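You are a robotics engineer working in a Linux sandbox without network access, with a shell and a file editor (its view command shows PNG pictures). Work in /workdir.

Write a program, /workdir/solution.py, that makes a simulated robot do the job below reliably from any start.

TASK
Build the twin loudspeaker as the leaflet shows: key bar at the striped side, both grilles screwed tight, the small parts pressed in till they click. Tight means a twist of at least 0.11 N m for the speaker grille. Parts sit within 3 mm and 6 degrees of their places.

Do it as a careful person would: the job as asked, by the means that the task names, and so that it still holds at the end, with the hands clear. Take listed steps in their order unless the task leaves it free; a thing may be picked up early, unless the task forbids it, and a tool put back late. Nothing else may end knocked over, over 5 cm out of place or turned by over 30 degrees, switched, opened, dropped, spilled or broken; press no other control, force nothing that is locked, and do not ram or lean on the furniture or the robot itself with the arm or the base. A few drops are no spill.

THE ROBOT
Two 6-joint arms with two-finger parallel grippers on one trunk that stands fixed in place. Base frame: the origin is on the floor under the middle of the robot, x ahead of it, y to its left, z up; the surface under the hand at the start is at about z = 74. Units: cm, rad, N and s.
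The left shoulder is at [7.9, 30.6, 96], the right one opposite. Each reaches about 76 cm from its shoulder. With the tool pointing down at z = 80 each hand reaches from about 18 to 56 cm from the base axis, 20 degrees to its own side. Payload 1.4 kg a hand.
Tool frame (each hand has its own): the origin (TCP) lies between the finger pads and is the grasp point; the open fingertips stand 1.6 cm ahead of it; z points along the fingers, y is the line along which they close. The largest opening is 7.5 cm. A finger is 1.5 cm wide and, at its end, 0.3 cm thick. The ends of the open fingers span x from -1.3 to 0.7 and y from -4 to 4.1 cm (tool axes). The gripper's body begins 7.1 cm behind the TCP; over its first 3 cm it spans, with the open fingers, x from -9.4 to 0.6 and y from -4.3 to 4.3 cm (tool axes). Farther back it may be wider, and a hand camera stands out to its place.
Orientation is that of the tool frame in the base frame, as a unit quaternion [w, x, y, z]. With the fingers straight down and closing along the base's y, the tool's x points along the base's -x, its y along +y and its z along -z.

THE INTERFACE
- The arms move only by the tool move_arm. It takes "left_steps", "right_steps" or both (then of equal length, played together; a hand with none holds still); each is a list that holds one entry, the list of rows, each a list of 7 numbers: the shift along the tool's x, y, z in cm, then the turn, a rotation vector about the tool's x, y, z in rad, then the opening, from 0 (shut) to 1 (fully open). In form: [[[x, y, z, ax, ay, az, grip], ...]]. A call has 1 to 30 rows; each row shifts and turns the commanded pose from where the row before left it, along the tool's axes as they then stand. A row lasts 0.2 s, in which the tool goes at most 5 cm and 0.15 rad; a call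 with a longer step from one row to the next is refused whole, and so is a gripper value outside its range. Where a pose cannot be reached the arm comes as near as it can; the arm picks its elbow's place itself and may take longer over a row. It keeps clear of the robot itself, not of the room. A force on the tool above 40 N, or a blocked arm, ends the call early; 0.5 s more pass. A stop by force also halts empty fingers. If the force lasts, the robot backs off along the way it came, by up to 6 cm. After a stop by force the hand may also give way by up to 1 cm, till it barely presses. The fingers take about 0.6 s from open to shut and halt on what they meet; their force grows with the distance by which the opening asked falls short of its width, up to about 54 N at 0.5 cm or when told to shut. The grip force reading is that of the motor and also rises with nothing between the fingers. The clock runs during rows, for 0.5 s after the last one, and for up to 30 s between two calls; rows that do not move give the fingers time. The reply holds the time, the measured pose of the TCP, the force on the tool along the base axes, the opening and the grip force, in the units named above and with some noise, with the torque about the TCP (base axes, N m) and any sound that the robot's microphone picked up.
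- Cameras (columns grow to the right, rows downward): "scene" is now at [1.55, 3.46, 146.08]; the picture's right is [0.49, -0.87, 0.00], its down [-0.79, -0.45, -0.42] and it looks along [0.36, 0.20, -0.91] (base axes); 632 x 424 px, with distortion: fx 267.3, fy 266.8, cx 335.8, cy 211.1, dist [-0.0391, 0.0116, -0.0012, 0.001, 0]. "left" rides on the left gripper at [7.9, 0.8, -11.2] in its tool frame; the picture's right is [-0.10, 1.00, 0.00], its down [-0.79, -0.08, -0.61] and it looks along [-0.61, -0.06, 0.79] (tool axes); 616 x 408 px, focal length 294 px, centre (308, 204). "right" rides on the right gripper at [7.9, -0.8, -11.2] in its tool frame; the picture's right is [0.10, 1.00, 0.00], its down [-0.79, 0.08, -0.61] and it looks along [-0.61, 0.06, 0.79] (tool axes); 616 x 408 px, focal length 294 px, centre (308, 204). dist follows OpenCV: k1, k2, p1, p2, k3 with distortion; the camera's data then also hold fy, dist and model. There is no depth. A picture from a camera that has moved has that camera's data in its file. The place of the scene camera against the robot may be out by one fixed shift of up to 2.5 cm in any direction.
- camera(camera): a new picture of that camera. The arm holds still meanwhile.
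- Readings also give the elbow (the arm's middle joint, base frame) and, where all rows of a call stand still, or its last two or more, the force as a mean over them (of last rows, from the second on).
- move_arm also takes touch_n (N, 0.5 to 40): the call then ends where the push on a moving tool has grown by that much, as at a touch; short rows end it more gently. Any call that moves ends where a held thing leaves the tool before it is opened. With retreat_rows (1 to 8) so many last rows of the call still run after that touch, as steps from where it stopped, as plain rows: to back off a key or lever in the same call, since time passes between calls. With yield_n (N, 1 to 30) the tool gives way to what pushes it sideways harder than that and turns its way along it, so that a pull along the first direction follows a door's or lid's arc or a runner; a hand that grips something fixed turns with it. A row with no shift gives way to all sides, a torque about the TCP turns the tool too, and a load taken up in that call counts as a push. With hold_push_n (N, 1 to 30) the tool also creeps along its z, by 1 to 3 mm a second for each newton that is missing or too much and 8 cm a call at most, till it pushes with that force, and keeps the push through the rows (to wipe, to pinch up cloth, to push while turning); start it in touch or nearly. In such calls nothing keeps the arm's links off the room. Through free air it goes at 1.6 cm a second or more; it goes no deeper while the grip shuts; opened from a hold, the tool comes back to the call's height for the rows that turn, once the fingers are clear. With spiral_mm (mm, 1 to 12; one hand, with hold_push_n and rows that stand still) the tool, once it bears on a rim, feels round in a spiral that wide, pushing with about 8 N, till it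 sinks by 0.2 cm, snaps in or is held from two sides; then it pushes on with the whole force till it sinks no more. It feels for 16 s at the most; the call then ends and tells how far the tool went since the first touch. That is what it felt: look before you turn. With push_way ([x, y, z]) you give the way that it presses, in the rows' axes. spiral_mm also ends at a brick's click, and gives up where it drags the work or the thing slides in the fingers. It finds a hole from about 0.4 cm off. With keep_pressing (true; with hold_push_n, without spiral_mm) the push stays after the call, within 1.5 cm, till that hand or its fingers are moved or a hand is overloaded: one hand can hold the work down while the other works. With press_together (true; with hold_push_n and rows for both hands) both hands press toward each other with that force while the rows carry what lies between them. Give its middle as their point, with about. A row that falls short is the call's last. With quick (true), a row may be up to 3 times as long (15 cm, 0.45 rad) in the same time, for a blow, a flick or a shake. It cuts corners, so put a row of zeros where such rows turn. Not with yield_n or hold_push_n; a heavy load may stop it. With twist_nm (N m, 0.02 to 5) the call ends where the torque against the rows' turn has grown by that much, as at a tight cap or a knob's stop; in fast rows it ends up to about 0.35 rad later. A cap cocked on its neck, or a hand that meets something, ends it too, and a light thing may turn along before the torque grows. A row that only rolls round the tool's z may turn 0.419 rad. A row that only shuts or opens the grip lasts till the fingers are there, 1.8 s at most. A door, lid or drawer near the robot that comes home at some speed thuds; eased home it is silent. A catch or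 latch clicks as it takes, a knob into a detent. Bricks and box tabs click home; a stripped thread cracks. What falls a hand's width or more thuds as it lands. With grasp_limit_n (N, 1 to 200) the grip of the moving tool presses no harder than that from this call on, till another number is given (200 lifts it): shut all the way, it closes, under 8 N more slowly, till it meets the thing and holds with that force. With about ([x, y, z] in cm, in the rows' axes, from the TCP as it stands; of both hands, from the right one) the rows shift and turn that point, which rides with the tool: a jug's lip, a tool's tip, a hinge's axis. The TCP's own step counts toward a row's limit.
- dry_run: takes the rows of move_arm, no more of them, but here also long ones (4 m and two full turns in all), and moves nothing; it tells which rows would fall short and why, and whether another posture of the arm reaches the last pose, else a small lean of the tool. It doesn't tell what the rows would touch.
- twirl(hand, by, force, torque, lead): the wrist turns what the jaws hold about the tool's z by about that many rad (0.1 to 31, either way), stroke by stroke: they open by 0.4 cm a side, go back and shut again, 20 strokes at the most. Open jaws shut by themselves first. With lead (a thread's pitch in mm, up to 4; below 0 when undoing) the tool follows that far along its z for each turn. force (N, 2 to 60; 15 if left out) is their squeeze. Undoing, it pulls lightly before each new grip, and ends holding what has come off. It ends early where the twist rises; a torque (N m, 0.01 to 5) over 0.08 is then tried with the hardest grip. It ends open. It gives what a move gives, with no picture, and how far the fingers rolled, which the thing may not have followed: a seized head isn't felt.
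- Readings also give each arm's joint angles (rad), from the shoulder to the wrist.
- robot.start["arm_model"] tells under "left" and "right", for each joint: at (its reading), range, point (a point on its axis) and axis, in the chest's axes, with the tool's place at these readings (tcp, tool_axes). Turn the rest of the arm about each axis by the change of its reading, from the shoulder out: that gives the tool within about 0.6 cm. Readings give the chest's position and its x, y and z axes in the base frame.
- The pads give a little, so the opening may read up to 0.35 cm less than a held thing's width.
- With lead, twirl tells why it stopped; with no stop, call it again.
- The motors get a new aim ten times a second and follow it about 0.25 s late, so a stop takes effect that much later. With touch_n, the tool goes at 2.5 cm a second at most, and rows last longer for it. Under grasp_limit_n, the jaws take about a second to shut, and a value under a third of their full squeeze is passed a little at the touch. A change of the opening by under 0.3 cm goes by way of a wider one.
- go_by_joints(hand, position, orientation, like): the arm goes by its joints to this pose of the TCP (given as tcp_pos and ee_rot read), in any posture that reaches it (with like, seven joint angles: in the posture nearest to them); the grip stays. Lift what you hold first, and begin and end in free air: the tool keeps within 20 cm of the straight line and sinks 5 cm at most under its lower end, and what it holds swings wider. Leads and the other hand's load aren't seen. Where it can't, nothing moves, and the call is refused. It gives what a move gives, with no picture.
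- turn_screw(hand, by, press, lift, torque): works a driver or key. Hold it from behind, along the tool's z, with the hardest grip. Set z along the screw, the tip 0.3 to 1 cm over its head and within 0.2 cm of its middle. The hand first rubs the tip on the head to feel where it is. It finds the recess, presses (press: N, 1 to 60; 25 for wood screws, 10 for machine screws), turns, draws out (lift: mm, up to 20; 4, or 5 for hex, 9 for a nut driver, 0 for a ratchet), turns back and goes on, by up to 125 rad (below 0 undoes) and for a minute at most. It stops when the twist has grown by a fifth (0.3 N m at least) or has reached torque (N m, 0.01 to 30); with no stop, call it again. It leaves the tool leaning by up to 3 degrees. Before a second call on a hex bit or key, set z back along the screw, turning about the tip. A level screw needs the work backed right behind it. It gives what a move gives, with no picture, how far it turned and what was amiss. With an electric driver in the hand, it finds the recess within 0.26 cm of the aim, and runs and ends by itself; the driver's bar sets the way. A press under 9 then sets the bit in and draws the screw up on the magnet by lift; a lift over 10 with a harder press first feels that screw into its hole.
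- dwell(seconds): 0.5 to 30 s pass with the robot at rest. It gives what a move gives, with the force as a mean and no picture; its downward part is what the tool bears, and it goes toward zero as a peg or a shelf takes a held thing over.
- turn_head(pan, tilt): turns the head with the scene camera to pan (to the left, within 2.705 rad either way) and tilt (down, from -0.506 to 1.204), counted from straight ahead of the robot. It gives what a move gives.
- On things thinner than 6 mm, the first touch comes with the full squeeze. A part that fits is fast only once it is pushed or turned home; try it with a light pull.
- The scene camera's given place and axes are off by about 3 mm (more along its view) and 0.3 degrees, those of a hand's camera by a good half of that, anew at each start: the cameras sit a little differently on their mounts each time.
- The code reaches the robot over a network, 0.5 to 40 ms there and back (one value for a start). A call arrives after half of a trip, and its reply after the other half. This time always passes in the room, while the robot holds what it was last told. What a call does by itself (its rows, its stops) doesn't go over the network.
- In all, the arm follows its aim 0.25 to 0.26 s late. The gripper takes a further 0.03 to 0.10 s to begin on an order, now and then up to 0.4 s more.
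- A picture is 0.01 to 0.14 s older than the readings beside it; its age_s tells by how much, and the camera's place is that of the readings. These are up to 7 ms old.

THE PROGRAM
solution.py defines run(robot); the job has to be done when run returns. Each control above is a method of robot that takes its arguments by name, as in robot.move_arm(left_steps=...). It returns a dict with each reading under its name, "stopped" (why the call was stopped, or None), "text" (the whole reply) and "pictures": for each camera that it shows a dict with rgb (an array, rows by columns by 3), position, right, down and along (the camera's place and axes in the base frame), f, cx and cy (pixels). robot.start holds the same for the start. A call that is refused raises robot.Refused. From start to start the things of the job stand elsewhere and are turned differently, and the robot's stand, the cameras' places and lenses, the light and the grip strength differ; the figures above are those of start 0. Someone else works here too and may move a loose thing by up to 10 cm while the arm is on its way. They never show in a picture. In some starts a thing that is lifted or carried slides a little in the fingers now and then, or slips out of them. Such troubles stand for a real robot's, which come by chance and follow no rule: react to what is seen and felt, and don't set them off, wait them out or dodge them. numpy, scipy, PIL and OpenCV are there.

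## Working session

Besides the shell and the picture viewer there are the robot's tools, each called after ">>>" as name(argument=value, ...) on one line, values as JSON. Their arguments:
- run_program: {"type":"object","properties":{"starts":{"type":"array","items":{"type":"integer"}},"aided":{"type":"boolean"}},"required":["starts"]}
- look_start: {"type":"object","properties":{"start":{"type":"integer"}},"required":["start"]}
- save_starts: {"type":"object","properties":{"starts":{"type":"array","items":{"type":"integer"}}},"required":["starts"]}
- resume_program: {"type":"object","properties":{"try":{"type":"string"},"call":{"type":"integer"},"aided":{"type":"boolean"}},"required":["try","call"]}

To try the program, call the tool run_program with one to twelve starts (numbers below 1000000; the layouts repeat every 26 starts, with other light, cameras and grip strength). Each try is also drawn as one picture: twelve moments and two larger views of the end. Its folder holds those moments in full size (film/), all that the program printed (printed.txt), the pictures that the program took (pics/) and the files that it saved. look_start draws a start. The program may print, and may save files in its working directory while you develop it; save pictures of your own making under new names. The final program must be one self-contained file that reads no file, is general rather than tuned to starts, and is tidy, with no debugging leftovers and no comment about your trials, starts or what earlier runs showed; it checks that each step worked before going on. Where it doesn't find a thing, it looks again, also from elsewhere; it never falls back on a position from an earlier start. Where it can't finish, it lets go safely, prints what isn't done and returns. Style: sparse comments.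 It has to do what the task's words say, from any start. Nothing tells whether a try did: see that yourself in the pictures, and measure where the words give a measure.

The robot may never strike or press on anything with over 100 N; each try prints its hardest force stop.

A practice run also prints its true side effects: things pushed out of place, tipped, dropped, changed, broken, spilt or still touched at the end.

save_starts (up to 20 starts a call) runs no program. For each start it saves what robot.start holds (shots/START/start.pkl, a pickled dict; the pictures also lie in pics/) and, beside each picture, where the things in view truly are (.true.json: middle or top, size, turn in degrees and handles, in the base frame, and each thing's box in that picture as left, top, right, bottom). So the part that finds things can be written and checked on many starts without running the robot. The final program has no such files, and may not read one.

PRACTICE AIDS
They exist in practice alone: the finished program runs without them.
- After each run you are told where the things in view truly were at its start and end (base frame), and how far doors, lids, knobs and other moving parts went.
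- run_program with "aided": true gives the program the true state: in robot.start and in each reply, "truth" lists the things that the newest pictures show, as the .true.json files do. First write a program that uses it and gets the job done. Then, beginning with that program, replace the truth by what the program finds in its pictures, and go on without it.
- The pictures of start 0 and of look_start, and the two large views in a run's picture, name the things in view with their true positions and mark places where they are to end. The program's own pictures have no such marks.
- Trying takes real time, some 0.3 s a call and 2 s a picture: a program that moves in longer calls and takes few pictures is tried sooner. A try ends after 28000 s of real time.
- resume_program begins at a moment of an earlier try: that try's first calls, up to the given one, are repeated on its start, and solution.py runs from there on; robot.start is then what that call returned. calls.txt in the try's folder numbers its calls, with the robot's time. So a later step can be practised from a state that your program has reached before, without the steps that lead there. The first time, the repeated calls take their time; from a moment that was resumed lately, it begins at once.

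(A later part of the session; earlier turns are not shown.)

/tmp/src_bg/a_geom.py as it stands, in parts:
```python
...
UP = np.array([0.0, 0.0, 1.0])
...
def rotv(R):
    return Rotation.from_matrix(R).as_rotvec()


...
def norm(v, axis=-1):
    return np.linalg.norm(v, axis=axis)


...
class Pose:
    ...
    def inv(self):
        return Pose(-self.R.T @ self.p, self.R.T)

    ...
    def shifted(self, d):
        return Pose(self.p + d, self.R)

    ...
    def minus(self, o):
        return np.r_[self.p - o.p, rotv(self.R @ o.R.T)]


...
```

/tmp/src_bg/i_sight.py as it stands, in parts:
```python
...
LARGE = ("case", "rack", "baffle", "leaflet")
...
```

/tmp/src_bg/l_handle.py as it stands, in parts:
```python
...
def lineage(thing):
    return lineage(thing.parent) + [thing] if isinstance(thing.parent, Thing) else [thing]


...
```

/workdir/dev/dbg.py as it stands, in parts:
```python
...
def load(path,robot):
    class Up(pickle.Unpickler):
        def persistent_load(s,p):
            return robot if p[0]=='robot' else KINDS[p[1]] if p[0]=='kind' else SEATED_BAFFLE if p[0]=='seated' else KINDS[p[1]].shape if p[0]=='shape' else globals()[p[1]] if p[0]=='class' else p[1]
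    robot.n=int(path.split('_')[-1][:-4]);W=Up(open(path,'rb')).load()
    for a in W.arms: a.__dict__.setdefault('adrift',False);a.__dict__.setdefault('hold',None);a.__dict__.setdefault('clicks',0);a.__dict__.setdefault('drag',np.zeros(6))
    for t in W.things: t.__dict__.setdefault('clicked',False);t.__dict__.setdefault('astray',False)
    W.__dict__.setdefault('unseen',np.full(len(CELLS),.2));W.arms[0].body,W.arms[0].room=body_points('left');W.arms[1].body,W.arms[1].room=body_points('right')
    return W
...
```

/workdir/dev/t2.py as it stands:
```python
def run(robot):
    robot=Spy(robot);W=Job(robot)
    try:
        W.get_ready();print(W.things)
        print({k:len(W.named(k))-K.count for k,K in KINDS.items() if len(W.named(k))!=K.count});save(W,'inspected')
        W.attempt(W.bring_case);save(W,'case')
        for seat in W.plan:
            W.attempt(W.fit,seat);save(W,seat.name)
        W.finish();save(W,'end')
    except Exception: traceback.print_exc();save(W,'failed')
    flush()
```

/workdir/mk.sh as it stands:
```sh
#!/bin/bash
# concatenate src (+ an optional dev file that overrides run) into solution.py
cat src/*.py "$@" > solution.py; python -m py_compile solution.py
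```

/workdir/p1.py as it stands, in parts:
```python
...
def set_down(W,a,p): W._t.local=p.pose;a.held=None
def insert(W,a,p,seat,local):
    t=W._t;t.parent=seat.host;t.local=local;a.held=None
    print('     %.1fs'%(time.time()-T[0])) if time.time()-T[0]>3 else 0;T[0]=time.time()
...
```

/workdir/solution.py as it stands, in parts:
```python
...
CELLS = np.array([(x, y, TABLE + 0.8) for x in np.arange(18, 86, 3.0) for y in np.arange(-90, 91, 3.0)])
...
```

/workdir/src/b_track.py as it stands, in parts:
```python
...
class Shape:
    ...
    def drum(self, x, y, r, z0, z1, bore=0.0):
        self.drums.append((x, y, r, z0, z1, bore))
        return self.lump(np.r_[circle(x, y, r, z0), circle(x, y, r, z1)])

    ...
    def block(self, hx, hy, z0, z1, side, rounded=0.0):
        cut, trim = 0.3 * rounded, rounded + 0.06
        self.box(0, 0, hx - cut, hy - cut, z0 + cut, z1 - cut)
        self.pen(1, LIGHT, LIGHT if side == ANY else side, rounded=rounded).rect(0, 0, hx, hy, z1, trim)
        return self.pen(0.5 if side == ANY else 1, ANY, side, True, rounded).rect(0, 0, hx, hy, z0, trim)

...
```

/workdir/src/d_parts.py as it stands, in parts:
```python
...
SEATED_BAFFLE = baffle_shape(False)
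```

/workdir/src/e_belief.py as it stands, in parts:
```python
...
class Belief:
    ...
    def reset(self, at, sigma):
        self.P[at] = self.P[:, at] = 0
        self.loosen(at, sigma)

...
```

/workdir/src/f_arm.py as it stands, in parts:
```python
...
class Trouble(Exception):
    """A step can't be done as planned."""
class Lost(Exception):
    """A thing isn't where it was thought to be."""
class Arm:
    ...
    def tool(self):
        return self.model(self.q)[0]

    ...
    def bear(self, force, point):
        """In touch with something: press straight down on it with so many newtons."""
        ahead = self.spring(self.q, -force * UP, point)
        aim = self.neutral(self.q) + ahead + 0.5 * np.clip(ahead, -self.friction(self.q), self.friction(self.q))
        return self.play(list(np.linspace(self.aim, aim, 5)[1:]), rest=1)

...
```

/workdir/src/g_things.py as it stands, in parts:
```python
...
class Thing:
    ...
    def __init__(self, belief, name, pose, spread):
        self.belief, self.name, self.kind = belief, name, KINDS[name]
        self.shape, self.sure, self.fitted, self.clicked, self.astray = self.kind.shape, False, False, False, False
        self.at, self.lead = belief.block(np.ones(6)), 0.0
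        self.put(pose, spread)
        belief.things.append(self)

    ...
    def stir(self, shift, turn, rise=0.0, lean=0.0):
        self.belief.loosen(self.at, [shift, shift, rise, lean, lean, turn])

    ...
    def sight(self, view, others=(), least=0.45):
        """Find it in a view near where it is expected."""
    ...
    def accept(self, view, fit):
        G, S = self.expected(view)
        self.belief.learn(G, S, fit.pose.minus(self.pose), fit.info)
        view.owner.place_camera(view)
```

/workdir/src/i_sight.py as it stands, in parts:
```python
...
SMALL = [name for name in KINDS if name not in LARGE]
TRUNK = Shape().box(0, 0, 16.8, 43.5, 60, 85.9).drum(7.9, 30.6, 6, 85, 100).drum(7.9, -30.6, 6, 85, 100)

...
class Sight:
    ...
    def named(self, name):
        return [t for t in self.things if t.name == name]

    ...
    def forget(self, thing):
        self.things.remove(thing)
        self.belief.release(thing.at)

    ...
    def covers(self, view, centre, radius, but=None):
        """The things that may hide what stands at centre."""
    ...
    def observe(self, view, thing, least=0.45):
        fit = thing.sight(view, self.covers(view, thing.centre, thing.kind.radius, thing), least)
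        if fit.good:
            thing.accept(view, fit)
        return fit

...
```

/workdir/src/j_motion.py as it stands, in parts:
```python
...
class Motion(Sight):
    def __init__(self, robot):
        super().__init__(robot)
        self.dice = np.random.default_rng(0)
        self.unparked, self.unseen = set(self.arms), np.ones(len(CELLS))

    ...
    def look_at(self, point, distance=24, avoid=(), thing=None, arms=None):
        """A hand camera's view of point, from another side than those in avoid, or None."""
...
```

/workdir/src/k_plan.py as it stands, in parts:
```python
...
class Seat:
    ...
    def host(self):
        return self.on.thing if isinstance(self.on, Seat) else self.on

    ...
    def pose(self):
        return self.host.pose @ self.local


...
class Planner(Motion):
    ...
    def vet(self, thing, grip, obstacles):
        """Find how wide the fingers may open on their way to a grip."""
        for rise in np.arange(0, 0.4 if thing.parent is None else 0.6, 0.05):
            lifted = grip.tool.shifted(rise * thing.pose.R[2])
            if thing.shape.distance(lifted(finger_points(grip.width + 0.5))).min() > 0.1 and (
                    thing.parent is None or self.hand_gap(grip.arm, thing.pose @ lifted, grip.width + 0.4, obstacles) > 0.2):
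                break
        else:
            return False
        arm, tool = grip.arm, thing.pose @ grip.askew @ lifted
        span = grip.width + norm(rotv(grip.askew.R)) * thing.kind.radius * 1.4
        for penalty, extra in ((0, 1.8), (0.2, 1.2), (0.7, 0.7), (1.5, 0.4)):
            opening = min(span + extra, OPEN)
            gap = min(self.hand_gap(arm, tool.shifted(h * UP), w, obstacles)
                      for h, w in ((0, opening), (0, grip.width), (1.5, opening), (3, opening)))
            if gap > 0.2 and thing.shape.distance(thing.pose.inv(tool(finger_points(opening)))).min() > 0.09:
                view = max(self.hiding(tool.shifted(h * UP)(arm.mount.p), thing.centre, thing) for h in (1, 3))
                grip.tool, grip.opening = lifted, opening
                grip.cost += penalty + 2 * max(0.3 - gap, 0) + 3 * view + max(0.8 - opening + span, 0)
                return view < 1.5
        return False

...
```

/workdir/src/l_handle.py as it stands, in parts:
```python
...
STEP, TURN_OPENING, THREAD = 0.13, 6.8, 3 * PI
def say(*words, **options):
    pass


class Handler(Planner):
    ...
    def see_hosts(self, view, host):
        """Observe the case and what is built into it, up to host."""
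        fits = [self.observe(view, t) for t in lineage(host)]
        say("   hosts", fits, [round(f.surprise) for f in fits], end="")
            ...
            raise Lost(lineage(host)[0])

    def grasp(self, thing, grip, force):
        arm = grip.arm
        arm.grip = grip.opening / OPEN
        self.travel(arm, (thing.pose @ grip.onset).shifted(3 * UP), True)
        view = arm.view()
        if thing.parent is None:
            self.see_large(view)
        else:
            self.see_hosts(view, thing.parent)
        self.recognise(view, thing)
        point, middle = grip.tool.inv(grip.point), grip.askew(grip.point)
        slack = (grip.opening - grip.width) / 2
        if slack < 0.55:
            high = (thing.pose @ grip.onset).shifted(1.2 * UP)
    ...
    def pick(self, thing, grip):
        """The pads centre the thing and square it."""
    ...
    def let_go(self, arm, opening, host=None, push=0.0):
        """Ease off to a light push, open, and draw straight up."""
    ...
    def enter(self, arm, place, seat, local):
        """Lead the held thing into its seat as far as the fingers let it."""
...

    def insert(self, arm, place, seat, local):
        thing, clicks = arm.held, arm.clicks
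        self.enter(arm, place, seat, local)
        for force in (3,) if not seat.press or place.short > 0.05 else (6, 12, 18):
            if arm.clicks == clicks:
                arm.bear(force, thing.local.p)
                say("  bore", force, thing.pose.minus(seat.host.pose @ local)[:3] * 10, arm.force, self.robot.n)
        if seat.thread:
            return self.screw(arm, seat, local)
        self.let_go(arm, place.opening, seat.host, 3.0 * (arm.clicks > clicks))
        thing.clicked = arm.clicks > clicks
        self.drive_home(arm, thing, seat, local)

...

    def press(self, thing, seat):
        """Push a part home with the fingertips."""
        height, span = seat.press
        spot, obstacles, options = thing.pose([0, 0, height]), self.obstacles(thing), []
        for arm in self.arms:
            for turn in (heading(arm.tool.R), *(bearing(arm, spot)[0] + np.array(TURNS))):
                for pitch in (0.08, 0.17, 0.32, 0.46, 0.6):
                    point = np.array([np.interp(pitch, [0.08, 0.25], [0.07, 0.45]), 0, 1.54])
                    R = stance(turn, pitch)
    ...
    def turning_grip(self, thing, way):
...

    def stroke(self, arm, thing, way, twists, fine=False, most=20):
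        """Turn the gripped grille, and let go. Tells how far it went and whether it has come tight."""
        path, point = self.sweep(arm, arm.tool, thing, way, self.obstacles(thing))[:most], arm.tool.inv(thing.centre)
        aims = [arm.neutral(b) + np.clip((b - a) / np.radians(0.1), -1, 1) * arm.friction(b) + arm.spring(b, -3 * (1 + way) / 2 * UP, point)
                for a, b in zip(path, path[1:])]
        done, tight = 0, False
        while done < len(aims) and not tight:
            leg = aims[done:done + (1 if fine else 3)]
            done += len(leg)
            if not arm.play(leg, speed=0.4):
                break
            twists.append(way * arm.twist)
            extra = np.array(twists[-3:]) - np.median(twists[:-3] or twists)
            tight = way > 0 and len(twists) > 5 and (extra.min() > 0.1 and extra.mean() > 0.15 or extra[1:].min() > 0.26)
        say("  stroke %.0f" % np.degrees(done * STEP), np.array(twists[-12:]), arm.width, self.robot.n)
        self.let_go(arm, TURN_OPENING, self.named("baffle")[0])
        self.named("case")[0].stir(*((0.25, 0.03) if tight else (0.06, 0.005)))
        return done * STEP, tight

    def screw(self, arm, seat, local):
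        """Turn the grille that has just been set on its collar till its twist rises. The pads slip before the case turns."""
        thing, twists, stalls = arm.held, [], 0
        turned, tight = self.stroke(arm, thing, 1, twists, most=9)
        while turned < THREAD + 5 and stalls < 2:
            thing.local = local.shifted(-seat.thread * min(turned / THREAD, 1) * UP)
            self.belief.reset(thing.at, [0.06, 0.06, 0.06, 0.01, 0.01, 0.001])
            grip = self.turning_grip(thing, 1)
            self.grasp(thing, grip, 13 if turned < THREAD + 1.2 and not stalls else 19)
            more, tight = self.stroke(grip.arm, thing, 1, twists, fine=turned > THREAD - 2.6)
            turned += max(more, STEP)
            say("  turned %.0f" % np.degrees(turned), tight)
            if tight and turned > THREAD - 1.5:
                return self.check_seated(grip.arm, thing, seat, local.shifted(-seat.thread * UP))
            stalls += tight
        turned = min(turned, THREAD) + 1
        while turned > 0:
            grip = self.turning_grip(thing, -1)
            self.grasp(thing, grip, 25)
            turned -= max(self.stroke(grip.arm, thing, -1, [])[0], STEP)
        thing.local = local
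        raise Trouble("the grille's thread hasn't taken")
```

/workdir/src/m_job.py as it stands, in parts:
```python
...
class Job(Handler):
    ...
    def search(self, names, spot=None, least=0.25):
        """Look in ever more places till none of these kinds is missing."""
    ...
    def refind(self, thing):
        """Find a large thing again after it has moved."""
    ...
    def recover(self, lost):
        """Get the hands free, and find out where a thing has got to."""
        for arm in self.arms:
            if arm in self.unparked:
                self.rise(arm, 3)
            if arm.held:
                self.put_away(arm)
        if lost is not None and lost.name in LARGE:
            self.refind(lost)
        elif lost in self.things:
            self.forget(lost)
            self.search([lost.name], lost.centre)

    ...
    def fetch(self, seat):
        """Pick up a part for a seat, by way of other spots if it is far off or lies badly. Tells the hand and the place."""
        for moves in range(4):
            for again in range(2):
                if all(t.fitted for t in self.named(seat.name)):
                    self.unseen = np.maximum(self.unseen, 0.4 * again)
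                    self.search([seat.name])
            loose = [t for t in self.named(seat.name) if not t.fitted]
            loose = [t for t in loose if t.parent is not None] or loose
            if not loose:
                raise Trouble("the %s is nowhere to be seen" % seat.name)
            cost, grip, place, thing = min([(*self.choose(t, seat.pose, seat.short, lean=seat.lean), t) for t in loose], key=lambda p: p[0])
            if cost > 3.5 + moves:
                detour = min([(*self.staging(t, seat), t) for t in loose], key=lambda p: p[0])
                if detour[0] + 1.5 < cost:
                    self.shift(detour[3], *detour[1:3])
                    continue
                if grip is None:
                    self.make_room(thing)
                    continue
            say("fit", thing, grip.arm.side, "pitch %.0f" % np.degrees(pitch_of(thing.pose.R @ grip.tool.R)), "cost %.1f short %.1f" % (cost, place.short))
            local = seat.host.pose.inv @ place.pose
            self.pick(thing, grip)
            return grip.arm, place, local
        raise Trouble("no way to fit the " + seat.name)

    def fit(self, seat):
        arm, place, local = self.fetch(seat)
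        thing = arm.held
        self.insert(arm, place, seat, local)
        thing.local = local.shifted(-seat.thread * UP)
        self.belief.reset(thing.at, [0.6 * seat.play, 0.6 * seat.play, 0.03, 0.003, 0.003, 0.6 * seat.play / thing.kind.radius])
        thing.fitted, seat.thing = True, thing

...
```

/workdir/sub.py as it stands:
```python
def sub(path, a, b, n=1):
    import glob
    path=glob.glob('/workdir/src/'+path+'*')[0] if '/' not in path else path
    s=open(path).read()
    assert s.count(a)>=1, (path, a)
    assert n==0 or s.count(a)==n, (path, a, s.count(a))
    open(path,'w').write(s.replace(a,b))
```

```bash
cd /workdir && cat > e1.py <<'E'
from sub import sub
sub('i_','.drum(7.9, 30.6, 6, 85, 100).drum(7.9, -30.6, 6, 85, 100)','.drum(6, 30, 6, 85, 100).drum(6, -30, 6, 85, 100)')
sub('g_','''        self.at, self.lead = belief.block(np.ones(6)), 0.0
''','''        self.at, self.lead, self.home, self.turned, self.twists = belief.block(np.ones(6)), 0.0, None, 0.0, []
''')
s=open('src/l_handle.py').read()
a=s.index('    def insert(self');b=s.index('    def press(self')
s=s[:a]+'''    def insert(self, arm, place, seat):
        """Leave the held thing in its seat: a grille with a first turn, a part that clicks in pushed as far as the fingers go."""
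        thing, clicks = arm.held, arm.clicks
        thing.home = seat.host.pose.inv @ place.pose
        self.enter(arm, place, seat, thing.home)
        for force in (3,) if not seat.press or place.short > 0.05 else (6, 12, 18):
            if arm.clicks == clicks:
                arm.bear(force, thing.local.p)
                say("  bore", force, thing.pose.minus(seat.host.pose @ thing.home)[:3] * 10, arm.force, self.robot.n)
        if seat.thread:
            thing.turned = self.stroke(arm, thing, 1, most=9)[0]
        else:
            self.let_go(arm, place.opening, seat.host, 3.0 * (arm.clicks > clicks))
        thing.clicked = arm.clicks > clicks
        thing.shape = SEATED_BAFFLE if thing.name == "baffle" else thing.shape

    def make_fast(self, arm, thing, seat):
        """Screw or press home a part that lies in its seat, and check it."""
        if seat.thread:
            arm = self.screw(thing, seat)
        for _ in range(3):
            if seat.press and not thing.clicked:
                self.check_seated(arm, thing, seat, 0.6 * seat.depth)
                arm = self.press(thing, seat)
        self.check_seated(arm, thing, seat)

    def locate(self, thing):
        """Pin down a part on the case by looking from several sides."""
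        eyes, good = [], 0
        self.belief.reset(thing.at, [0.4, 0.4, 0.5, 0.15, 0.15, 0.15 * bool(thing.kind.period) + 0.01])
        while good < 3:
            view = len(eyes) < 5 and self.look_at(thing.centre, 16 + thing.kind.size / 2, eyes, thing)
            if not view:
                raise Lost(thing)
            eyes.append(view.cam.p)
            self.see_hosts(view, thing.parent)
            if not good:
                others, matches, starts = self.covers(view, thing.centre, thing.kind.radius, thing), [], (thing.local, thing.home)
                for thing.local in starts:
                    matches.append(thing.sight(view, others).match)
                thing.local = starts[np.argmax(matches)]
            fit = self.observe(view, thing, 0.5)
            good += fit.good
            say("  locate", fit, thing.local.p, np.degrees(rotv(thing.local.R)), self.robot.n)

    @staticmethod
    def in_line(thing, proud):
        off = thing.local.minus(thing.home)
        angle = norm(off[3:]) if thing.kind.period else thing.local.tilt
        return norm(off[:2]) < 0.25 and off[2] < 0.22 + proud and angle < 0.085 + 0.12 / thing.kind.size + 0.2 * proud

    def check_seated(self, arm, thing, seat, proud=0.0):
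        """See that a part lies in its seat, or in line with it and so much higher at the most."""
        view, fits, local = arm.view() if arm else self.look_at(thing.centre, 20, thing=thing), [], thing.home
        if view is None:
            raise Lost(thing)
        swing = 1 / thing.kind.radius if thing.kind.period else 0.01
        snug = [0.6 * seat.play, 0.6 * seat.play, 0.04 + 0.4 * proud, 0.008 + 0.03 * proud, 0.008 + 0.03 * proud, 0.6 * seat.play * swing]
        lineage(seat.host)[0].stir(0.08, 0.006)
        self.see_hosts(view, seat.host)
        thing.local = local.shifted((0.4 * proud - seat.thread) * UP)
        for sigma in ([0.3, 0.3, 0.4, 0.08, 0.08, 0.3 * swing], snug):
            self.belief.reset(thing.at, sigma)
            fits.append(thing.sight(view, self.covers(view, thing.centre, thing.kind.radius, thing), 0.4))
        say("  seated?", fits, [round(f.surprise) for f in fits], [((seat.host.pose.inv @ f.pose).minus(local) * [10, 10, 10, 57, 57, 57]).round(1) for f in fits], self.robot.n)
        if thing.clicked or fits[1].good and fits[1].match > fits[0].match - 0.12:
            return thing.accept(view, fits[1]) if proud and fits[1].good else None
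        if fits[0].good:
            thing.local = seat.host.pose.inv @ fits[0].pose
        self.locate(thing)
        if not self.in_line(thing, proud):
            raise Trouble("the %s sits askew" % thing.name)

'''+s[b:]
a=s.index('    def screw(self')
s=s[:a]+'''    def screw(self, thing, seat):
        """Turn a grille on its collar till its twist rises. The pads slip before the case turns. Tells the last hand at it."""
        stalls = 0
        while thing.turned < THREAD + 5 and stalls < 2:
            thing.local = thing.home.shifted(-seat.thread * min(thing.turned / THREAD, 1) * UP)
            self.belief.reset(thing.at, [0.06, 0.06, 0.06, 0.01, 0.01, 0.001])
            grip = self.turning_grip(thing, 1)
            self.grasp(thing, grip, 13 if thing.turned < THREAD + 1.2 and not stalls else 19)
            more, tight = self.stroke(grip.arm, thing, 1, fine=thing.turned > THREAD - 2.6)
            thing.turned += max(more, STEP)
            say("  turned %.0f" % np.degrees(thing.turned), tight)
            if tight and thing.turned > THREAD - 1.5:
                return grip.arm
            stalls += tight
        thing.turned = min(thing.turned, THREAD) + 1
        while thing.turned > 0:
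            grip = self.turning_grip(thing, -1)
            self.grasp(thing, grip, 25)
            thing.turned -= max(self.stroke(grip.arm, thing, -1)[0], STEP)
        thing.local, thing.turned, thing.twists = thing.home, 0.0, []
        raise Trouble("the grille's thread hasn't taken")
'''
open('src/l_handle.py','w').write(s)
sub('l_','def stroke(self, arm, thing, way, twists, fine=False, most=20):','def stroke(self, arm, thing, way, fine=False, most=20):')
sub('l_','''        done, tight = 0, False
''','''        done, tight, twists = 0, False, thing.twists
''')
sub('l_','''        arm = grip.arm
        self.grasp(thing, grip, 50 if thing.kind.mass > 0.1 else 25)
''','''        arm = grip.arm
        self.failed_grips.append((arm, thing.pose @ grip.onset))
        self.grasp(thing, grip, 50 if thing.kind.mass > 0.1 else 25)
        self.failed_grips.pop()
''')
sub('j_','''self.unparked, self.unseen = set(self.arms), np.ones(len(CELLS))''','''self.unparked, self.unseen, self.failed_grips = set(self.arms), np.ones(len(CELLS)), []''')
sub('k_','''                return view < 1.5''','''                grip.cost += 1.5 * sum(a is arm and norm(tool.minus(p) * [1, 1, 1, 6, 6, 6]) < 2.2 for a, p in self.failed_grips)
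                return view < 1.5''')
sub('m_','''            local = seat.host.pose.inv @ place.pose
            self.pick(thing, grip)
            return grip.arm, place, local''','''            local = seat.host.pose.inv @ place.pose
            self.pick(thing, grip)
            place.pose = seat.host.pose @ local
            return grip.arm, place''')
sub('m_','''        arm, place, local = self.fetch(seat)
        thing = arm.held
        self.insert(arm, place, seat, local)
        thing.local = local.shifted(-seat.thread * UP)
''','''        begun = [t for t in self.named(seat.name) if t.parent is seat.host and not t.fitted
                 and (t.turned > 0 if seat.thread else t.clicked or self.in_line(t, 0.6 * seat.depth * bool(seat.press)))]
        if begun:
            arm, thing = None, begun[0]
        else:
            arm, place = self.fetch(seat)
            thing = arm.held
            self.insert(arm, place, seat)
        self.make_fast(arm, thing, seat)
        thing.local = thing.home.shifted(-seat.thread * UP)
''')
sub('m_','''        if lost is not None and lost.name in LARGE:
            self.refind(lost)
        elif lost in self.things:
            self.forget(lost)
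            self.search([lost.name], lost.centre)''','''        if lost in self.things and lost.parent is not None:
            try:
                return self.locate(lost)
            except Lost as error:
                if error.args[0] is not lost:
                    raise
        if lost is not None and lost.name in LARGE:
            self.refind(lost)
        elif lost in self.things:
            self.forget(lost)
            self.search([lost.name], lost.centre)''')
sub('/workdir/dev/dbg.py',"    for t in W.things: t.__dict__.setdefault('clicked',False)","    W.__dict__.setdefault('failed_grips',[])\n    for t in W.things:\n        for k,v in dict(lead=0.,home=t.local,turned=0.,twists=[]).items(): t.__dict__.setdefault(k,v)\n    for t in W.things: t.__dict__.setdefault('clicked',False)")
sub('/workdir/p1.py','''def insert(W,a,p,seat,local):
    t=W._t;t.parent=seat.host;t.local=local;a.held=None''','''Job.make_fast=lambda *a:None
def insert(W,a,p,seat):
    t=W._t;t.parent=seat.host;t.local=t.home=seat.host.pose.inv@p.pose;a.held=None''')
E
python e1.py && time python p1.py 0 2 15 16 2>&1 | cut -c1-150
```

```text
===== 0 [case at 39.8, 34.9] 84.0
shift pad at 44.2, 80.5 left pitch 46 [26. 56. 74.] tilt 0
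     3.8s
shift rivet at 38.5, -17.0 right pitch 10 [34.  2. 74.] tilt 0
     3.8s
shift rivet at 44.1, -18.4 right pitch 10 [34.  2. 74.] tilt 0
shift rivet at 64.8, 18.8 left pitch 33 [52. 26. 74.] tilt 0
shift tube at 60.7, 3.6 left pitch 33 [40. 56. 74.] tilt 0
shift white at 54.4, -1.8 right pitch 26 [32.  2. 74.] tilt 0
===== 2 [case at 54.2, 4.4] -90.0
case to [32. -8. 74.] -90.1435013177846 [yellow at 37.0, -9.6] cost 9.4
shift yellow at 37.0, -9.6 right pitch 10 [ 42. -44.  74.] tilt 0
shift case at 54.2, 4.4 left pitch 10 [32. -8. 74.] tilt 0
      askew 0 back 11.3 open 2.0 cost 3.2
shift tube at 65.6, -45.7 right pitch 33 [ 48. -38.  74.] tilt 0
shift knob at 64.1, -8.0 right pitch 33 [ 44. -24.  74.] tilt 0
     3.4s
shift white at 62.3, -40.8 right pitch 26 [ 48. -38.  74.] tilt 0
===== 15 [case at 58.3, -3.7] 100.0
case to [36.  4. 74.] 115.0 [battery at 30.8, 1.1, pad at 40.5, 7.7] cost 8.7
shift battery at 30.8, 1.1 left pitch 10 [34. 42. 74.] tilt 0
shift pad at 40.5, 7.7 left pitch 10 [46. 16. 74.] tilt 0
shift case at 58.3, -3.7 right pitch 18 [36.  4. 74.] tilt 0
      askew 0 back 0.0 open 2.0 cost 3.2
shift pad at 70.3, 31.5 left pitch 46 [46. 44. 74.] tilt 0
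fit amplifier at 59.0, 15.8 left pitch 18 cost 3.6 short 0.0
     8.5s
===== 16 [case at 52.4, 3.5] -89.0
case to [36. 14. 74.] -29.000000000000004 [] cost 4.3
shift case at 52.4, 3.5 left pitch 10 [36. 14. 74.] tilt 0
      askew 0 back 11.3 open 2.0 cost 3.2
shift amplifier at 63.0, 26.8 left pitch 40 [46.1 46.3 74. ] tilt 0
shift rivet at 43.2, -28.1 right pitch 10 [26. -8. 74.] tilt 0
     6.2s
shift rivet at 67.6, 12.0 left pitch 40 [48. 24. 74.] tilt 0
     3.5s
shift rivet at 63.3, -1.3 left pitch 40 [48. 24. 74.] tilt 0
real	1m41.570s
user	1m40.450s
sys	0m0.369s
```

```bash
cd /workdir && ./mk.sh dev/dbg.py dev/t2.py
```

```text
(no output)
```

>>> run_program(starts=[42,54,58,67])

```text
start 42: the program ran to its end; ended at 1222 s after 710 calls; force stops 0; side effects: none; picture: runs/033_start42/film.png
truly, at the start (base frame, cm): speaker case middle [52.4, 3.5, 76.5], turned -89.0 degrees; battery pack middle [33.8, 46.3, 74.9], turned 8.0 degrees; amplifier board middle [63.2, 27.0, 74.7], turned -119.0 degrees; damping pad middle [65.3, 39.3, 75.0], turned 94.0 degrees; damping pad middle [51.5, 50.4, 75.0], turned -51.0 degrees; baffle plate middle [37.6, 31.4, 74.7], turned -25.0 degrees; speaker driver middle [31.0, 0.8, 75.5], turned 107.0 degrees; speaker driver middle [33.5, -17.0, 75.5], turned 166.0 degrees; radio module middle [51.3, -40.2, 74.7], turned 172.0 degrees; push rivet middle [43.2, -28.1, 75.0], turned 14.0 degrees; push rivet middle [63.3, -1.3, 75.0], turned -106.0 degrees; push rivet middle [57.7, -43.0, 75.0], turned -160.0 degrees; speaker grille middle [43.6, -21.6, 74.6], turned -102.0 degrees; speaker grille middle [47.8, -47.6, 74.6], turned 61.0 degrees; tweeter middle [39.4, -0.2, 75.1], turned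 14.0 degrees; bass tube middle [41.8, -36.2, 75.7], turned 150.0 degrees
truly, at the end (base frame, cm): speaker case middle [37.4, 14.4, 76.5], turned -30.0 degrees; damping pad middle [43.5, 15.2, 75.6], turned 150.0 degrees; damping pad middle [34.9, 20.1, 75.6], turned 150.0 degrees; baffle plate middle [37.4, 14.4, 79.1], turned -30.0 degrees; speaker driver middle [31.0, 0.8, 75.5], turned 107.0 degrees; speaker driver middle [33.5, -17.0, 75.5], turned 166.0 degrees; push rivet middle [31.0, 23.1, 78.6], turned 83.0 degrees; push rivet middle [48.1, 13.3, 78.6], turned -63.0 degrees; push rivet middle [26.6, 15.5, 78.6], turned -80.0 degrees; speaker grille middle [43.6, -21.6, 74.6], turned -102.0 degrees; speaker grille middle [47.8, -47.6, 74.6], turned 61.0 degrees; tweeter middle [39.4, -0.2, 75.1], turned 14.0 degrees; bass tube middle [41.8, -36.2, 75.7], turned 150.0 degrees; white button middle [32.9, -36.9, 74.8], turned -177.0 degrees; volume knob middle [66.5, 2.7, 75.1], turned -129.0 degrees; pin holder middle [54.0, -20.0, 74.6], turned -90.0 degrees
 603
   hosts [match 0.93 of 158, match 0.77 of 144] [1, 1]   held match 0.76 of 47 1 [0.44 0.01 2.74] [ 0.09 -0.35 41.22] 607
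   hosts [match 0.91 of 151, match 0.73 of 142] [0, 1]   held match 0.83 of 47 0 [0.44 0.01 2.74] [ 0.65 -0.22 40.42] 614
   hosts [match 0.92 of 148, match 0.73 of 141] [0, 1]   held match 0.82 of 47 0 [0.44 0.01 2.74] [ 0.68 -0.42 41.22] 616
  aligned [-0.02 -0.16 15.33] [ 0.66 -0.49  0.81] 618
  lowered [ 0.83 -0.24  7.77] [ 0.75 -0.26  0.77] to 5.549999999999999 619
  down [ 0.14 -0.15  1.49] [0.84 0.06 0.76] 620
  bore 3 [-0.07 -0.21  1.29] [0.5 0.1 4.2] 621
   hosts [match 0.93 of 160, match 0.74 of 126] [1, 3]  seated? [match 0.79 of 52, match 0.78 of 52] [0, 0] [array([-1. , -0.3,  2.3,  0.8,  0.6,  0. ]), array([-0.7, -0.4,  2.2,  0.2, -0.1,  0. ])] 626
  #633 move_arm heard: snap
  pressed 2 [0.56 0.41 0.64] [ 1.7 -1.1  2.5] 633
   hosts [match 0.93 of 154, match 0.75 of 114] [0, 2]  seated? [match 0.82 of 53, match 0.82 of 53] [0, 1] [array([-1.2, -0.9,  1.7,  0.4, -0.3,  0. ]), array([-1.2, -0.9,  1.7,  0.2, -0.2, -0. ])] 636
== state rivet after call 636 real 962 s, cpu 147
search ['rivet'] [69.  69.  74.8] 0.39
search ['rivet'] [51.  60.  74.8] 0.29
search ['rivet'] [51.  42.  74.8] 1.46
search ['rivet'] [36.  39.  74.8] 1.45
search ['rivet'] [36.  -3.  74.8] 1.45
search ['rivet'] [63.  -3.  74.8] 1.45
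search ['rivet'] [ 45.  -39.   74.8] 1.45
search ['rivet'] [ 30.  -42.   74.8] 1.40
search ['rivet'] [ 69.  -33.   74.8] 1.40
search ['rivet'] [ 63.  -54.   74.8] 1.31
search ['rivet'] [ 78.  -27.   74.8] 1.31
search ['rivet'] [ 42.  -12.   74.8] 1.31
search ['rivet'] [27.   3.  74.8] 1.31
search ['rivet'] [69.  54.  74.8] 1.31
search ['rivet'] [30.  63.  74.8] 0.98
search ['rivet'] [27.  36.  74.8] 0.98
search ['rivet'] [69.  18.  74.8] 0.98
search ['rivet'] [78.  48.  74.8] 0.83
search ['rivet'] [45.  66.  74.8] 0.73
search ['rivet'] [84.  42.  74.8] 0.73
search ['rivet'] [ 36.  -39.   74.8] 0.73
Traceback (most recent call last):
  File "solution.py", line 2915, in run
    W.attempt(W.fit,seat);save(W,seat.name)
    ~~~~~~~~~^^^^^^^^^^^^
  File "solution.py", line 2669, in attempt
    return step(*details)
  File "solution.py", line 2755, in fit
    arm, place = self.fetch(seat)
                 ~~~~~~~~~~^^^^^^
  File "solution.py", line 2732, in fetch
    raise Trouble("the %s is nowhere to be seen" % seat.name)
<run_path>.Trouble: the rivet is nowhere to be seen
== state failed after call 710 real 1084 s, cpu 168

start 54: the program ran to its end; ended at 1570 s after 1038 calls; force stops 0; side effects: none; picture: runs/033_start54/film.png
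truly, at the start (base frame, cm): speaker case middle [53.0, 5.0, 76.5], turned -90.0 degrees; battery pack middle [49.7, 24.8, 74.9], turned 36.0 degrees; amplifier board middle [41.2, 11.5, 74.7], turned 88.0 degrees; damping pad middle [49.3, 33.1, 75.0], turned -110.0 degrees; damping pad middle [35.6, 50.0, 75.0], turned 114.0 degrees; baffle plate middle [36.3, 29.5, 74.7], turned -88.0 degrees; speaker driver middle [32.8, -38.4, 75.5], turned 23.0 degrees; speaker driver middle [40.9, -0.9, 75.5], turned 115.0 degrees; radio module middle [45.7, -35.0, 74.7], turned -166.0 degrees; push rivet middle [57.1, 19.6, 75.0], turned 84.0 degrees; push rivet middle [39.9, -15.6, 75.0], turned -84.0 degrees; push rivet middle [34.4, 9.7, 75.0], turned -67.0 degrees; push rivet middle [44.0, -18.9, 75.0], turned 152.0 degrees; speaker grille middle [40.8, -26.9, 74.6], turned -134.0 degrees; speaker grille middle [45.0, -52.5, 74.6], turned -105.0 degrees; tweeter middle [61.1, -34.0, 75.1], turned 28.0 degrees
truly, at the end (base frame, cm): speaker case middle [37.3, 9.4, 76.5], turned 0.0 degrees; battery pack middle [32.6, 8.0, 75.5], turned 0.0 degrees; damping pad middle [32.4, 13.2, 75.6], turned 0.0 degrees; baffle plate middle [37.4, 9.4, 79.1], turned 0.0 degrees; push rivet middle [27.4, 13.8, 78.6], turned 43.0 degrees; push rivet middle [47.2, 13.8, 78.6], turned -52.0 degrees; push rivet middle [27.5, 5.0, 78.6], turned -75.0 degrees; push rivet middle [47.3, 5.0, 78.6], turned -166.0 degrees; speaker grille middle [43.8, 10.6, 79.6], turned 74.0 degrees; speaker grille middle [31.0, 10.6, 79.6], turned 167.0 degrees; tweeter middle [37.4, 12.7, 78.8], turned 89.0 degrees; bass tube middle [37.4, 8.9, 77.8], turned -173.0 degrees; red button middle [32.4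, 5.6, 80.0], turned 67.0 degrees; white button middle [35.1, 5.6, 80.0], turned -109.0 degrees; yellow button middle [38.0, 5.6, 79.8], turned -64.0 degrees; volume knob middle [42.0, 5.6, 80.1], turned 39.0 degrees
7 2 [0.09 0.02 1.87] [-0.16  1.32 61.37] 967
Trying again: the white has shifted in the fingers.
Traceback (most recent call last):
  File "solution.py", line 2365, in insert
    self.enter(arm, place, seat, thing.home)
    ~~~~~~~~~~^^^^^^^^^^^^^^^^^^^^^^^^^^^^^^
  File "solution.py", line 2311, in enter
    raise Trouble("the %s has shifted in the fingers" % thing.name)
<run_path>.Trouble: the white has shifted in the fingers
 967
   held match 0.60 of 45 1 [0.08 0.01 1.87] [ 0.01 -0.41 52.42] 971
  set down [-0.04 -0.23 -0.36] [0.13 0.15 0.13]
fit white at 34.0, -3.9 right pitch 10 cost 0.2 short 0.1
  grip miss [ 0.42  0.6  -0.49]  width 1.25 of 1.4 22.2 990
   hosts [match 0.82 of 314, match 0.90 of 228] [0, 0]   held match 0.63 of 41 5 [0.18 0.   2.51] [-0.35  1.47 61.78] 994
   hosts [match 0.80 of 297, match 0.90 of 192] [2, 0]   held match 0.59 of 39 0 [0.18 0.   2.52] [ 0.07  0.42 61.53] 997
   hosts [match 0.81 of 301, match 0.89 of 190] [0, 0]   held match 0.61 of 40 0 [0.17 0.   2.52] [ 0.06  0.55 61.53] 999
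  aligned [ 0.4   0.14 10.17] [-0.29  0.43 -0.25] 999
  lowered [-0.26 -0.22  0.83] [-0.71  0.92 -0.23] to 0.6999999999999995 1000
  bore 3 [-0.04 -0.26  0.55] [2.5 3.6 5.7] 1001
  #1003 move_arm heard: snap
   hosts [match 0.80 of 326, match 0.89 of 182] [2, 1]  seated? [match 0.84 of 60, match 0.82 of 60] [1, 4] [array([-3.9, -5.9,  9.6, -2.6,  0.5, -0. ]), array([-3.9, -5.6,  9.5, -1.2,  0.4,  0. ])] 1006
== state white after call 1006 real 1620 s, cpu 161
fit red at 43.0, -9.8 right pitch 10 cost 0.2 short 0.1
  grip miss [0.01 0.35 0.14]  width 1.25 of 1.4 19.0 1020
   hosts [match 0.84 of 285, match 0.88 of 186] [2, 0]   held match 0.67 of 37 1 [0.3  0.   2.41] [-0.71  0.92 26.35] 1024
   hosts [match 0.83 of 281, match 0.90 of 155] [7, 0]   held match 0.83 of 31 0 [0.31 0.   2.41] [-0.07 -0.21 26.69] 1028
   hosts [match 0.84 of 274, match 0.89 of 158] [0, 0]   held match 0.84 of 31 0 [0.31 0.   2.41] [-0.02 -0.15 25.92] 1030
  aligned [ 0.31  0.2  11.1 ] [-0.07 -0.2  -0.27] 1030
  lowered [-0.32 -0.39  1.11] [-0.55  0.19 -0.25] to 0.6999999999999995 1031
  bore 3 [-0.36 -0.57  0.78] [-0.3 -0.8  3.4] 1032
  #1034 move_arm heard: snap
   hosts [match 0.82 of 308, match 0.85 of 144] [0, 1]  seated? [match 0.73 of 48, match 0.70 of 51] [1, 5] [array([ 0.7,  1.7, -0. ,  2.7,  0.3,  0. ]), array([-0. , -0.1,  1.8, -0. ,  0.4, -0. ])] 1037
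== state red after call 1037 real 1654 s, cpu 163
== state end after call 1038 real 1658 s, cpu 164

start 58: the program ran to its end; ended at 1944 s after 1319 calls; force stops 0; side effects: none; picture: runs/033_start58/film.png
truly, at the start (base frame, cm): speaker case middle [55.4, 5.0, 76.5], turned 91.0 degrees; battery pack middle [34.9, 20.9, 74.9], turned -11.0 degrees; amplifier board middle [40.4, 13.8, 74.7], turned 170.0 degrees; damping pad middle [49.0, 31.1, 75.0], turned 123.0 degrees; damping pad middle [64.8, 31.6, 75.0], turned -116.0 degrees; baffle plate middle [34.1, 1.2, 74.7], turned 180.0 degrees; speaker driver middle [60.7, -42.1, 75.5], turned 71.0 degrees; speaker driver middle [38.5, -20.8, 75.5], turned 101.0 degrees; radio module middle [68.0, -28.3, 74.7], turned 93.0 degrees; push rivet middle [64.1, -11.4, 75.0], turned 108.0 degrees; push rivet middle [43.7, -32.6, 75.0], turned 67.0 degrees; push rivet middle [44.0, -46.0, 75.0], turned 177.0 degrees; push rivet middle [29.5, -13.8, 75.0], turned 129.0 degrees; speaker grille middle [33.0, -31.2, 74.6], turned -144.0 degrees; speaker grille middle [29.7, -42.4, 74.6], turned -115.0 degrees; tweeter middle [43.7, -14.3, 75.1], turned 48.0 degrees
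truly, at the end (base frame, cm): speaker case middle [38.3, 18.1, 76.5], turned 165.0 degrees; baffle plate middle [38.4, 18.0, 79.1], turned 165.0 degrees; push rivet middle [29.9, 24.9, 78.6], turned 159.0 degrees; push rivet middle [49.0, 19.7, 78.6], turned 146.0 degrees; push rivet middle [27.6, 16.4, 78.6], turned -96.0 degrees; push rivet middle [46.7, 11.2, 78.6], turned 136.0 degrees; speaker grille middle [44.2, 15.2, 79.6], turned 96.0 degrees; speaker grille middle [31.9, 18.6, 79.6], turned 173.0 degrees; tweeter middle [37.5, 14.9, 78.8], turned 80.0 degrees; bass tube middle [38.5, 18.5, 77.8], turned 28.0 degrees; red button middle [44.2, 20.4, 79.8], turned 151.0 degrees; white button middle [41.5, 21.1, 79.8], turned 56.0 degrees; yellow button middle [38.8, 21.9, 79.8], turned 110.0 degrees; volume knob middle [34.9, 22.9, 80.1], turned -129.0 degrees
h 0.69 of 38 1 [0.19 0.02 2.3 ] [-0.38 -0.41 42.49] 1230
  aligned [-0.05  0.24 10.36] [-0.07 -0.51  0.44] 1230
  lowered [-1.39  0.49  1.78] [0.1  0.27 0.44] to 0.6999999999999995 1231
  bore 3 [-1.47  0.46  1.55] [ 1.5 -0.6  4. ] 1232
   hosts [match 0.76 of 182, match 0.83 of 174] [1, 1]  seated? [match 0.85 of 60, match 0.86 of 60] [2, 4] [array([ 7.7, -0.7, 10.8, -0.2, -1.9, -0. ]), array([ 7.4, -0.6, 10.6, -0.2, -1.6,  0. ])] 1237
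  pressed 2 [-0.59 -0.03  2.53] [-1.8  0.1  2.8] 1242
  pressed 7 [-0.9   0.02  1.47] [1.2 0.2 6.4] 1244
  #1245 move_arm heard: snap
  pressed 13 [-0.83  0.03 -0.14] [ 2.5 -0.1 12.3] 1245
   hosts [match 0.76 of 195, match 0.86 of 188] [1, 1]  seated? [match 0.87 of 54, match 0.85 of 53] [1, 1] [array([ 4.6, -0.6,  6.7, -0.8, -0.2,  0. ]), array([ 4.4, -0.4,  6.6, -0.2,  0.1,  0. ])] 1248
== state white after call 1248 real 1928 s, cpu 180
shift red at 51.4, -9.6 right pitch 10 [38.  2. 74.] tilt 0
  grip miss [ 0.49 -0.57 -0.27]  width 1.27 of 1.4 22.1 1263
   held match 0.90 of 37 1 [ 0.33 -0.    2.55] [-0.76  0.83 20.72] 1267
  set down [ 0.02  0.63 -0.74] [-0.21  0.1   0.19]
fit red at 38.0, 2.2 left pitch 10 cost 0.4 short 0.1
  grip miss [0.61 0.5  0.49]  width 1.31 of 1.4 22.9 1287
   hosts [match 0.80 of 198, match 0.88 of 168] [1, 2]   held match 0.54 of 39 5 [ 0.2  -0.02  2.49] [-0.5   0.47 47.29] 1291
   hosts [match 0.75 of 191, match 0.89 of 137] [2, 1]   held match 0.55 of 39 1 [ 0.19 -0.03  2.49] [ 0.39  0.95 45.89] 1296
   hosts [match 0.75 of 187, match 0.89 of 144] [1, 1]   held match 0.65 of 39 2 [ 0.19 -0.03  2.49] [-0.21  1.16 46.23] 1298
  aligned [ 0.18 -0.06 10.97] [-0.51  0.95 -1.46] 1298
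  lowered [ 1.52 -0.48  4.15] [-0.56  1.07 -1.45] to 0.6999999999999995 1299
  bore 3 [0.25 0.38 1.85] [-1.1  0.6  1.2] 1300
   hosts [match 0.76 of 189, match 0.85 of 135] [0, 1]  seated? [match 0.76 of 52, match 0.72 of 51] [1, 2] [array([-2.9,  1. , -0.9,  2. ,  3.8, -0. ]), array([-1.6,  0.4,  0.2,  0.1,  1.9, -0. ])] 1305
  pressed 2 [-0.95  0.13  2.65] [ 1.7 -0.6  2. ] 1312
  pressed 7 [-2.04  0.23  0.81] [-3.2  1.3  6.5] 1314
  #1315 move_arm heard: snap
  pressed 13 [-1.88  0.36 -0.49] [ 1.2  0.4 12.7] 1315
   hosts [match 0.76 of 191, match 0.86 of 129] [0, 1]  seated? [match 0.54 of 61, match 0.59 of 52] [6, 0] [array([11. , -1.3, 13.3, -2.6, -7.6, -0. ]), array([ 1.6, -0.2,  2.5, -0.2,  0.2,  0. ])] 1318
== state red after call 1318 real 2033 s, cpu 186
== state end after call 1319 real 2036 s, cpu 186

start 67: the program ran to its end; ended at 2470 s after 1413 calls; force stops 0; side effects: none; picture: runs/033_start67/film.png
truly, at the start (base frame, cm): speaker case middle [58.3, -3.7, 76.5], turned 100.0 degrees; battery pack middle [30.8, 1.1, 74.9], turned 104.0 degrees; amplifier board middle [58.7, 15.7, 74.7], turned 33.0 degrees; damping pad middle [70.3, 31.5, 75.0], turned 51.0 degrees; damping pad middle [40.5, 7.7, 75.0], turned -78.0 degrees; baffle plate middle [35.0, 25.3, 74.7], turned -157.0 degrees; speaker driver middle [35.2, -38.6, 75.5], turned -171.0 degrees; speaker driver middle [38.0, -30.2, 75.5], turned -114.0 degrees; radio module middle [38.4, -13.2, 74.7], turned 72.0 degrees; push rivet middle [22.0, -41.4, 75.0], turned 84.0 degrees; push rivet middle [29.1, -6.2, 75.0], turned 85.0 degrees; push rivet middle [27.2, -22.9, 75.0], turned 63.0 degrees; push rivet middle [39.2, -21.6, 75.0], turned 110.0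 degrees; speaker grille middle [61.2, -36.7, 74.6], turned -138.0 degrees; speaker grille middle [50.9, -53.9, 74.6], turned 168.0 degrees; tweeter middle [58.8, -28.2, 75.1], turned 37.0 degrees
truly, at the end (base frame, cm): speaker case middle [35.2, 7.8, 76.5], turned 10.0 degrees; amplifier board middle [40.1, 7.3, 75.6], turned 11.0 degrees; damping pad middle [39.5, 12.4, 75.6], turned 10.0 degrees; baffle plate middle [35.2, 7.9, 79.1], turned 10.0 degrees; speaker driver middle [28.5, 8.0, 81.1], turned -103.0 degrees; speaker driver middle [28.6, 7.8, 78.1], turned -54.0 degrees; push rivet middle [45.7, 5.3, 78.6], turned -88.0 degrees; push rivet middle [24.6, 10.4, 78.6], turned 97.0 degrees; push rivet middle [44.1, 13.9, 78.6], turned 115.0 degrees; push rivet middle [26.2, 1.7, 78.6], turned 153.0 degrees; speaker grille middle [61.2, -36.7, 74.6], turned -138.0 degrees; speaker grille middle [50.9, -53.9, 74.6], turned 168.0 degrees; tweeter middle [58.8, -28.2, 75.1], turned 37.0 degrees; bass tube middle [40.8, -8.2, 75.7], turned 56.0 degrees; red button middle [40.3, -1.7, 74.8], turned 176.0 degrees; white button middle [35.1, -7.4, 74.8], turned -92.0 degrees
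 57.  -42.   74.8] 0.42
search ['driver'] [ 57.  -21.   74.8] 0.42
search ['driver'] [ 45.  -12.   74.8] 0.42
search ['driver'] [48.  12.  74.8] 0.42
search ['driver'] [63.  33.  74.8] 0.42
search ['driver'] [48.  51.  74.8] 0.38
search ['driver'] [30.  51.  74.8] 0.38
search ['driver'] [21.  42.  74.8] 0.38
search ['driver'] [33.  60.  74.8] 0.38
search ['driver'] [21.  60.  74.8] 0.38
search ['driver'] [21.  57.  74.8] 0.38
search ['driver'] [21.  54.  74.8] 0.38
search ['driver'] [21.  33.  74.8] 0.38
search ['driver'] [21.   6.  74.8] 0.38
search ['driver'] [21.   0.  74.8] 0.38
search ['driver'] [63.  18.  74.8] 0.38
search ['driver'] [ 81.  -54.   74.8] 0.38
search ['driver'] [ 54.  -48.   74.8] 0.34
search ['driver'] [ 42.  -66.   74.8] 0.34
search ['driver'] [ 24.  -57.   74.8] 0.34
search ['driver'] [ 21.  -39.   74.8] 0.34
search ['driver'] [ 66.  -21.   74.8] 0.34
search ['driver'] [72.  15.  74.8] 0.34
search ['driver'] [81.  51.  74.8] 0.34
search ['driver'] [57.  36.  74.8] 1.46
search ['driver'] [36.  36.  74.8] 1.45
search ['driver'] [24.  30.  74.8] 1.45
search ['driver'] [ 33.  -12.   74.8] 1.45
search ['driver'] [ 30.  -36.   74.8] 1.45
search ['driver'] [ 57.  -51.   74.8] 1.45
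search ['driver'] [ 30.  -63.   74.8] 1.36
search ['driver'] [57.  -9.  74.8] 1.36
search ['driver'] [ 66.  -33.   74.8] 1.25
search ['driver'] [ 78.  -36.   74.8] 1.25
search ['driver'] [75.  24.  74.8] 1.25
search ['driver'] [72.  51.  74.8] 1.19
search ['driver'] [45.  48.  74.8] 0.95
search ['driver'] [27.  57.  74.8] 0.94
search ['driver'] [24.  21.  74.8] 0.92
search ['driver'] [51.  12.  74.8] 0.89
search ['driver'] [51.   3.  74.8] 0.84
search ['driver'] [ 21.  -12.   74.8] 0.84
search ['driver'] [ 21.  -39.   74.8] 0.84
search ['driver'] [ 21.  -63.   74.8] 0.84
search ['driver'] [ 39.  -69.   74.8] 0.84
search ['driver'] [ 84.  -33.   74.8] 0.68
search ['driver'] [ 54.  -45.   74.8] 0.68
search ['driver'] [ 51.  -60.   74.8] 0.68
Traceback (most recent call last):
  File "solution.py", line 2915, in run
    W.attempt(W.fit,seat);save(W,seat.name)
    ~~~~~~~~~^^^^^^^^^^^^
  File "solution.py", line 2669, in attempt
    return step(*details)
  File "solution.py", line 2755, in fit
    arm, place = self.fetch(seat)
                 ~~~~~~~~~~^^^^^^
  File "solution.py", line 2732, in fetch
    raise Trouble("the %s is nowhere to be seen" % seat.name)
<run_path>.Trouble: the driver is nowhere to be seen
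== state failed after call 1413 real 2700 s, cpu 658
```

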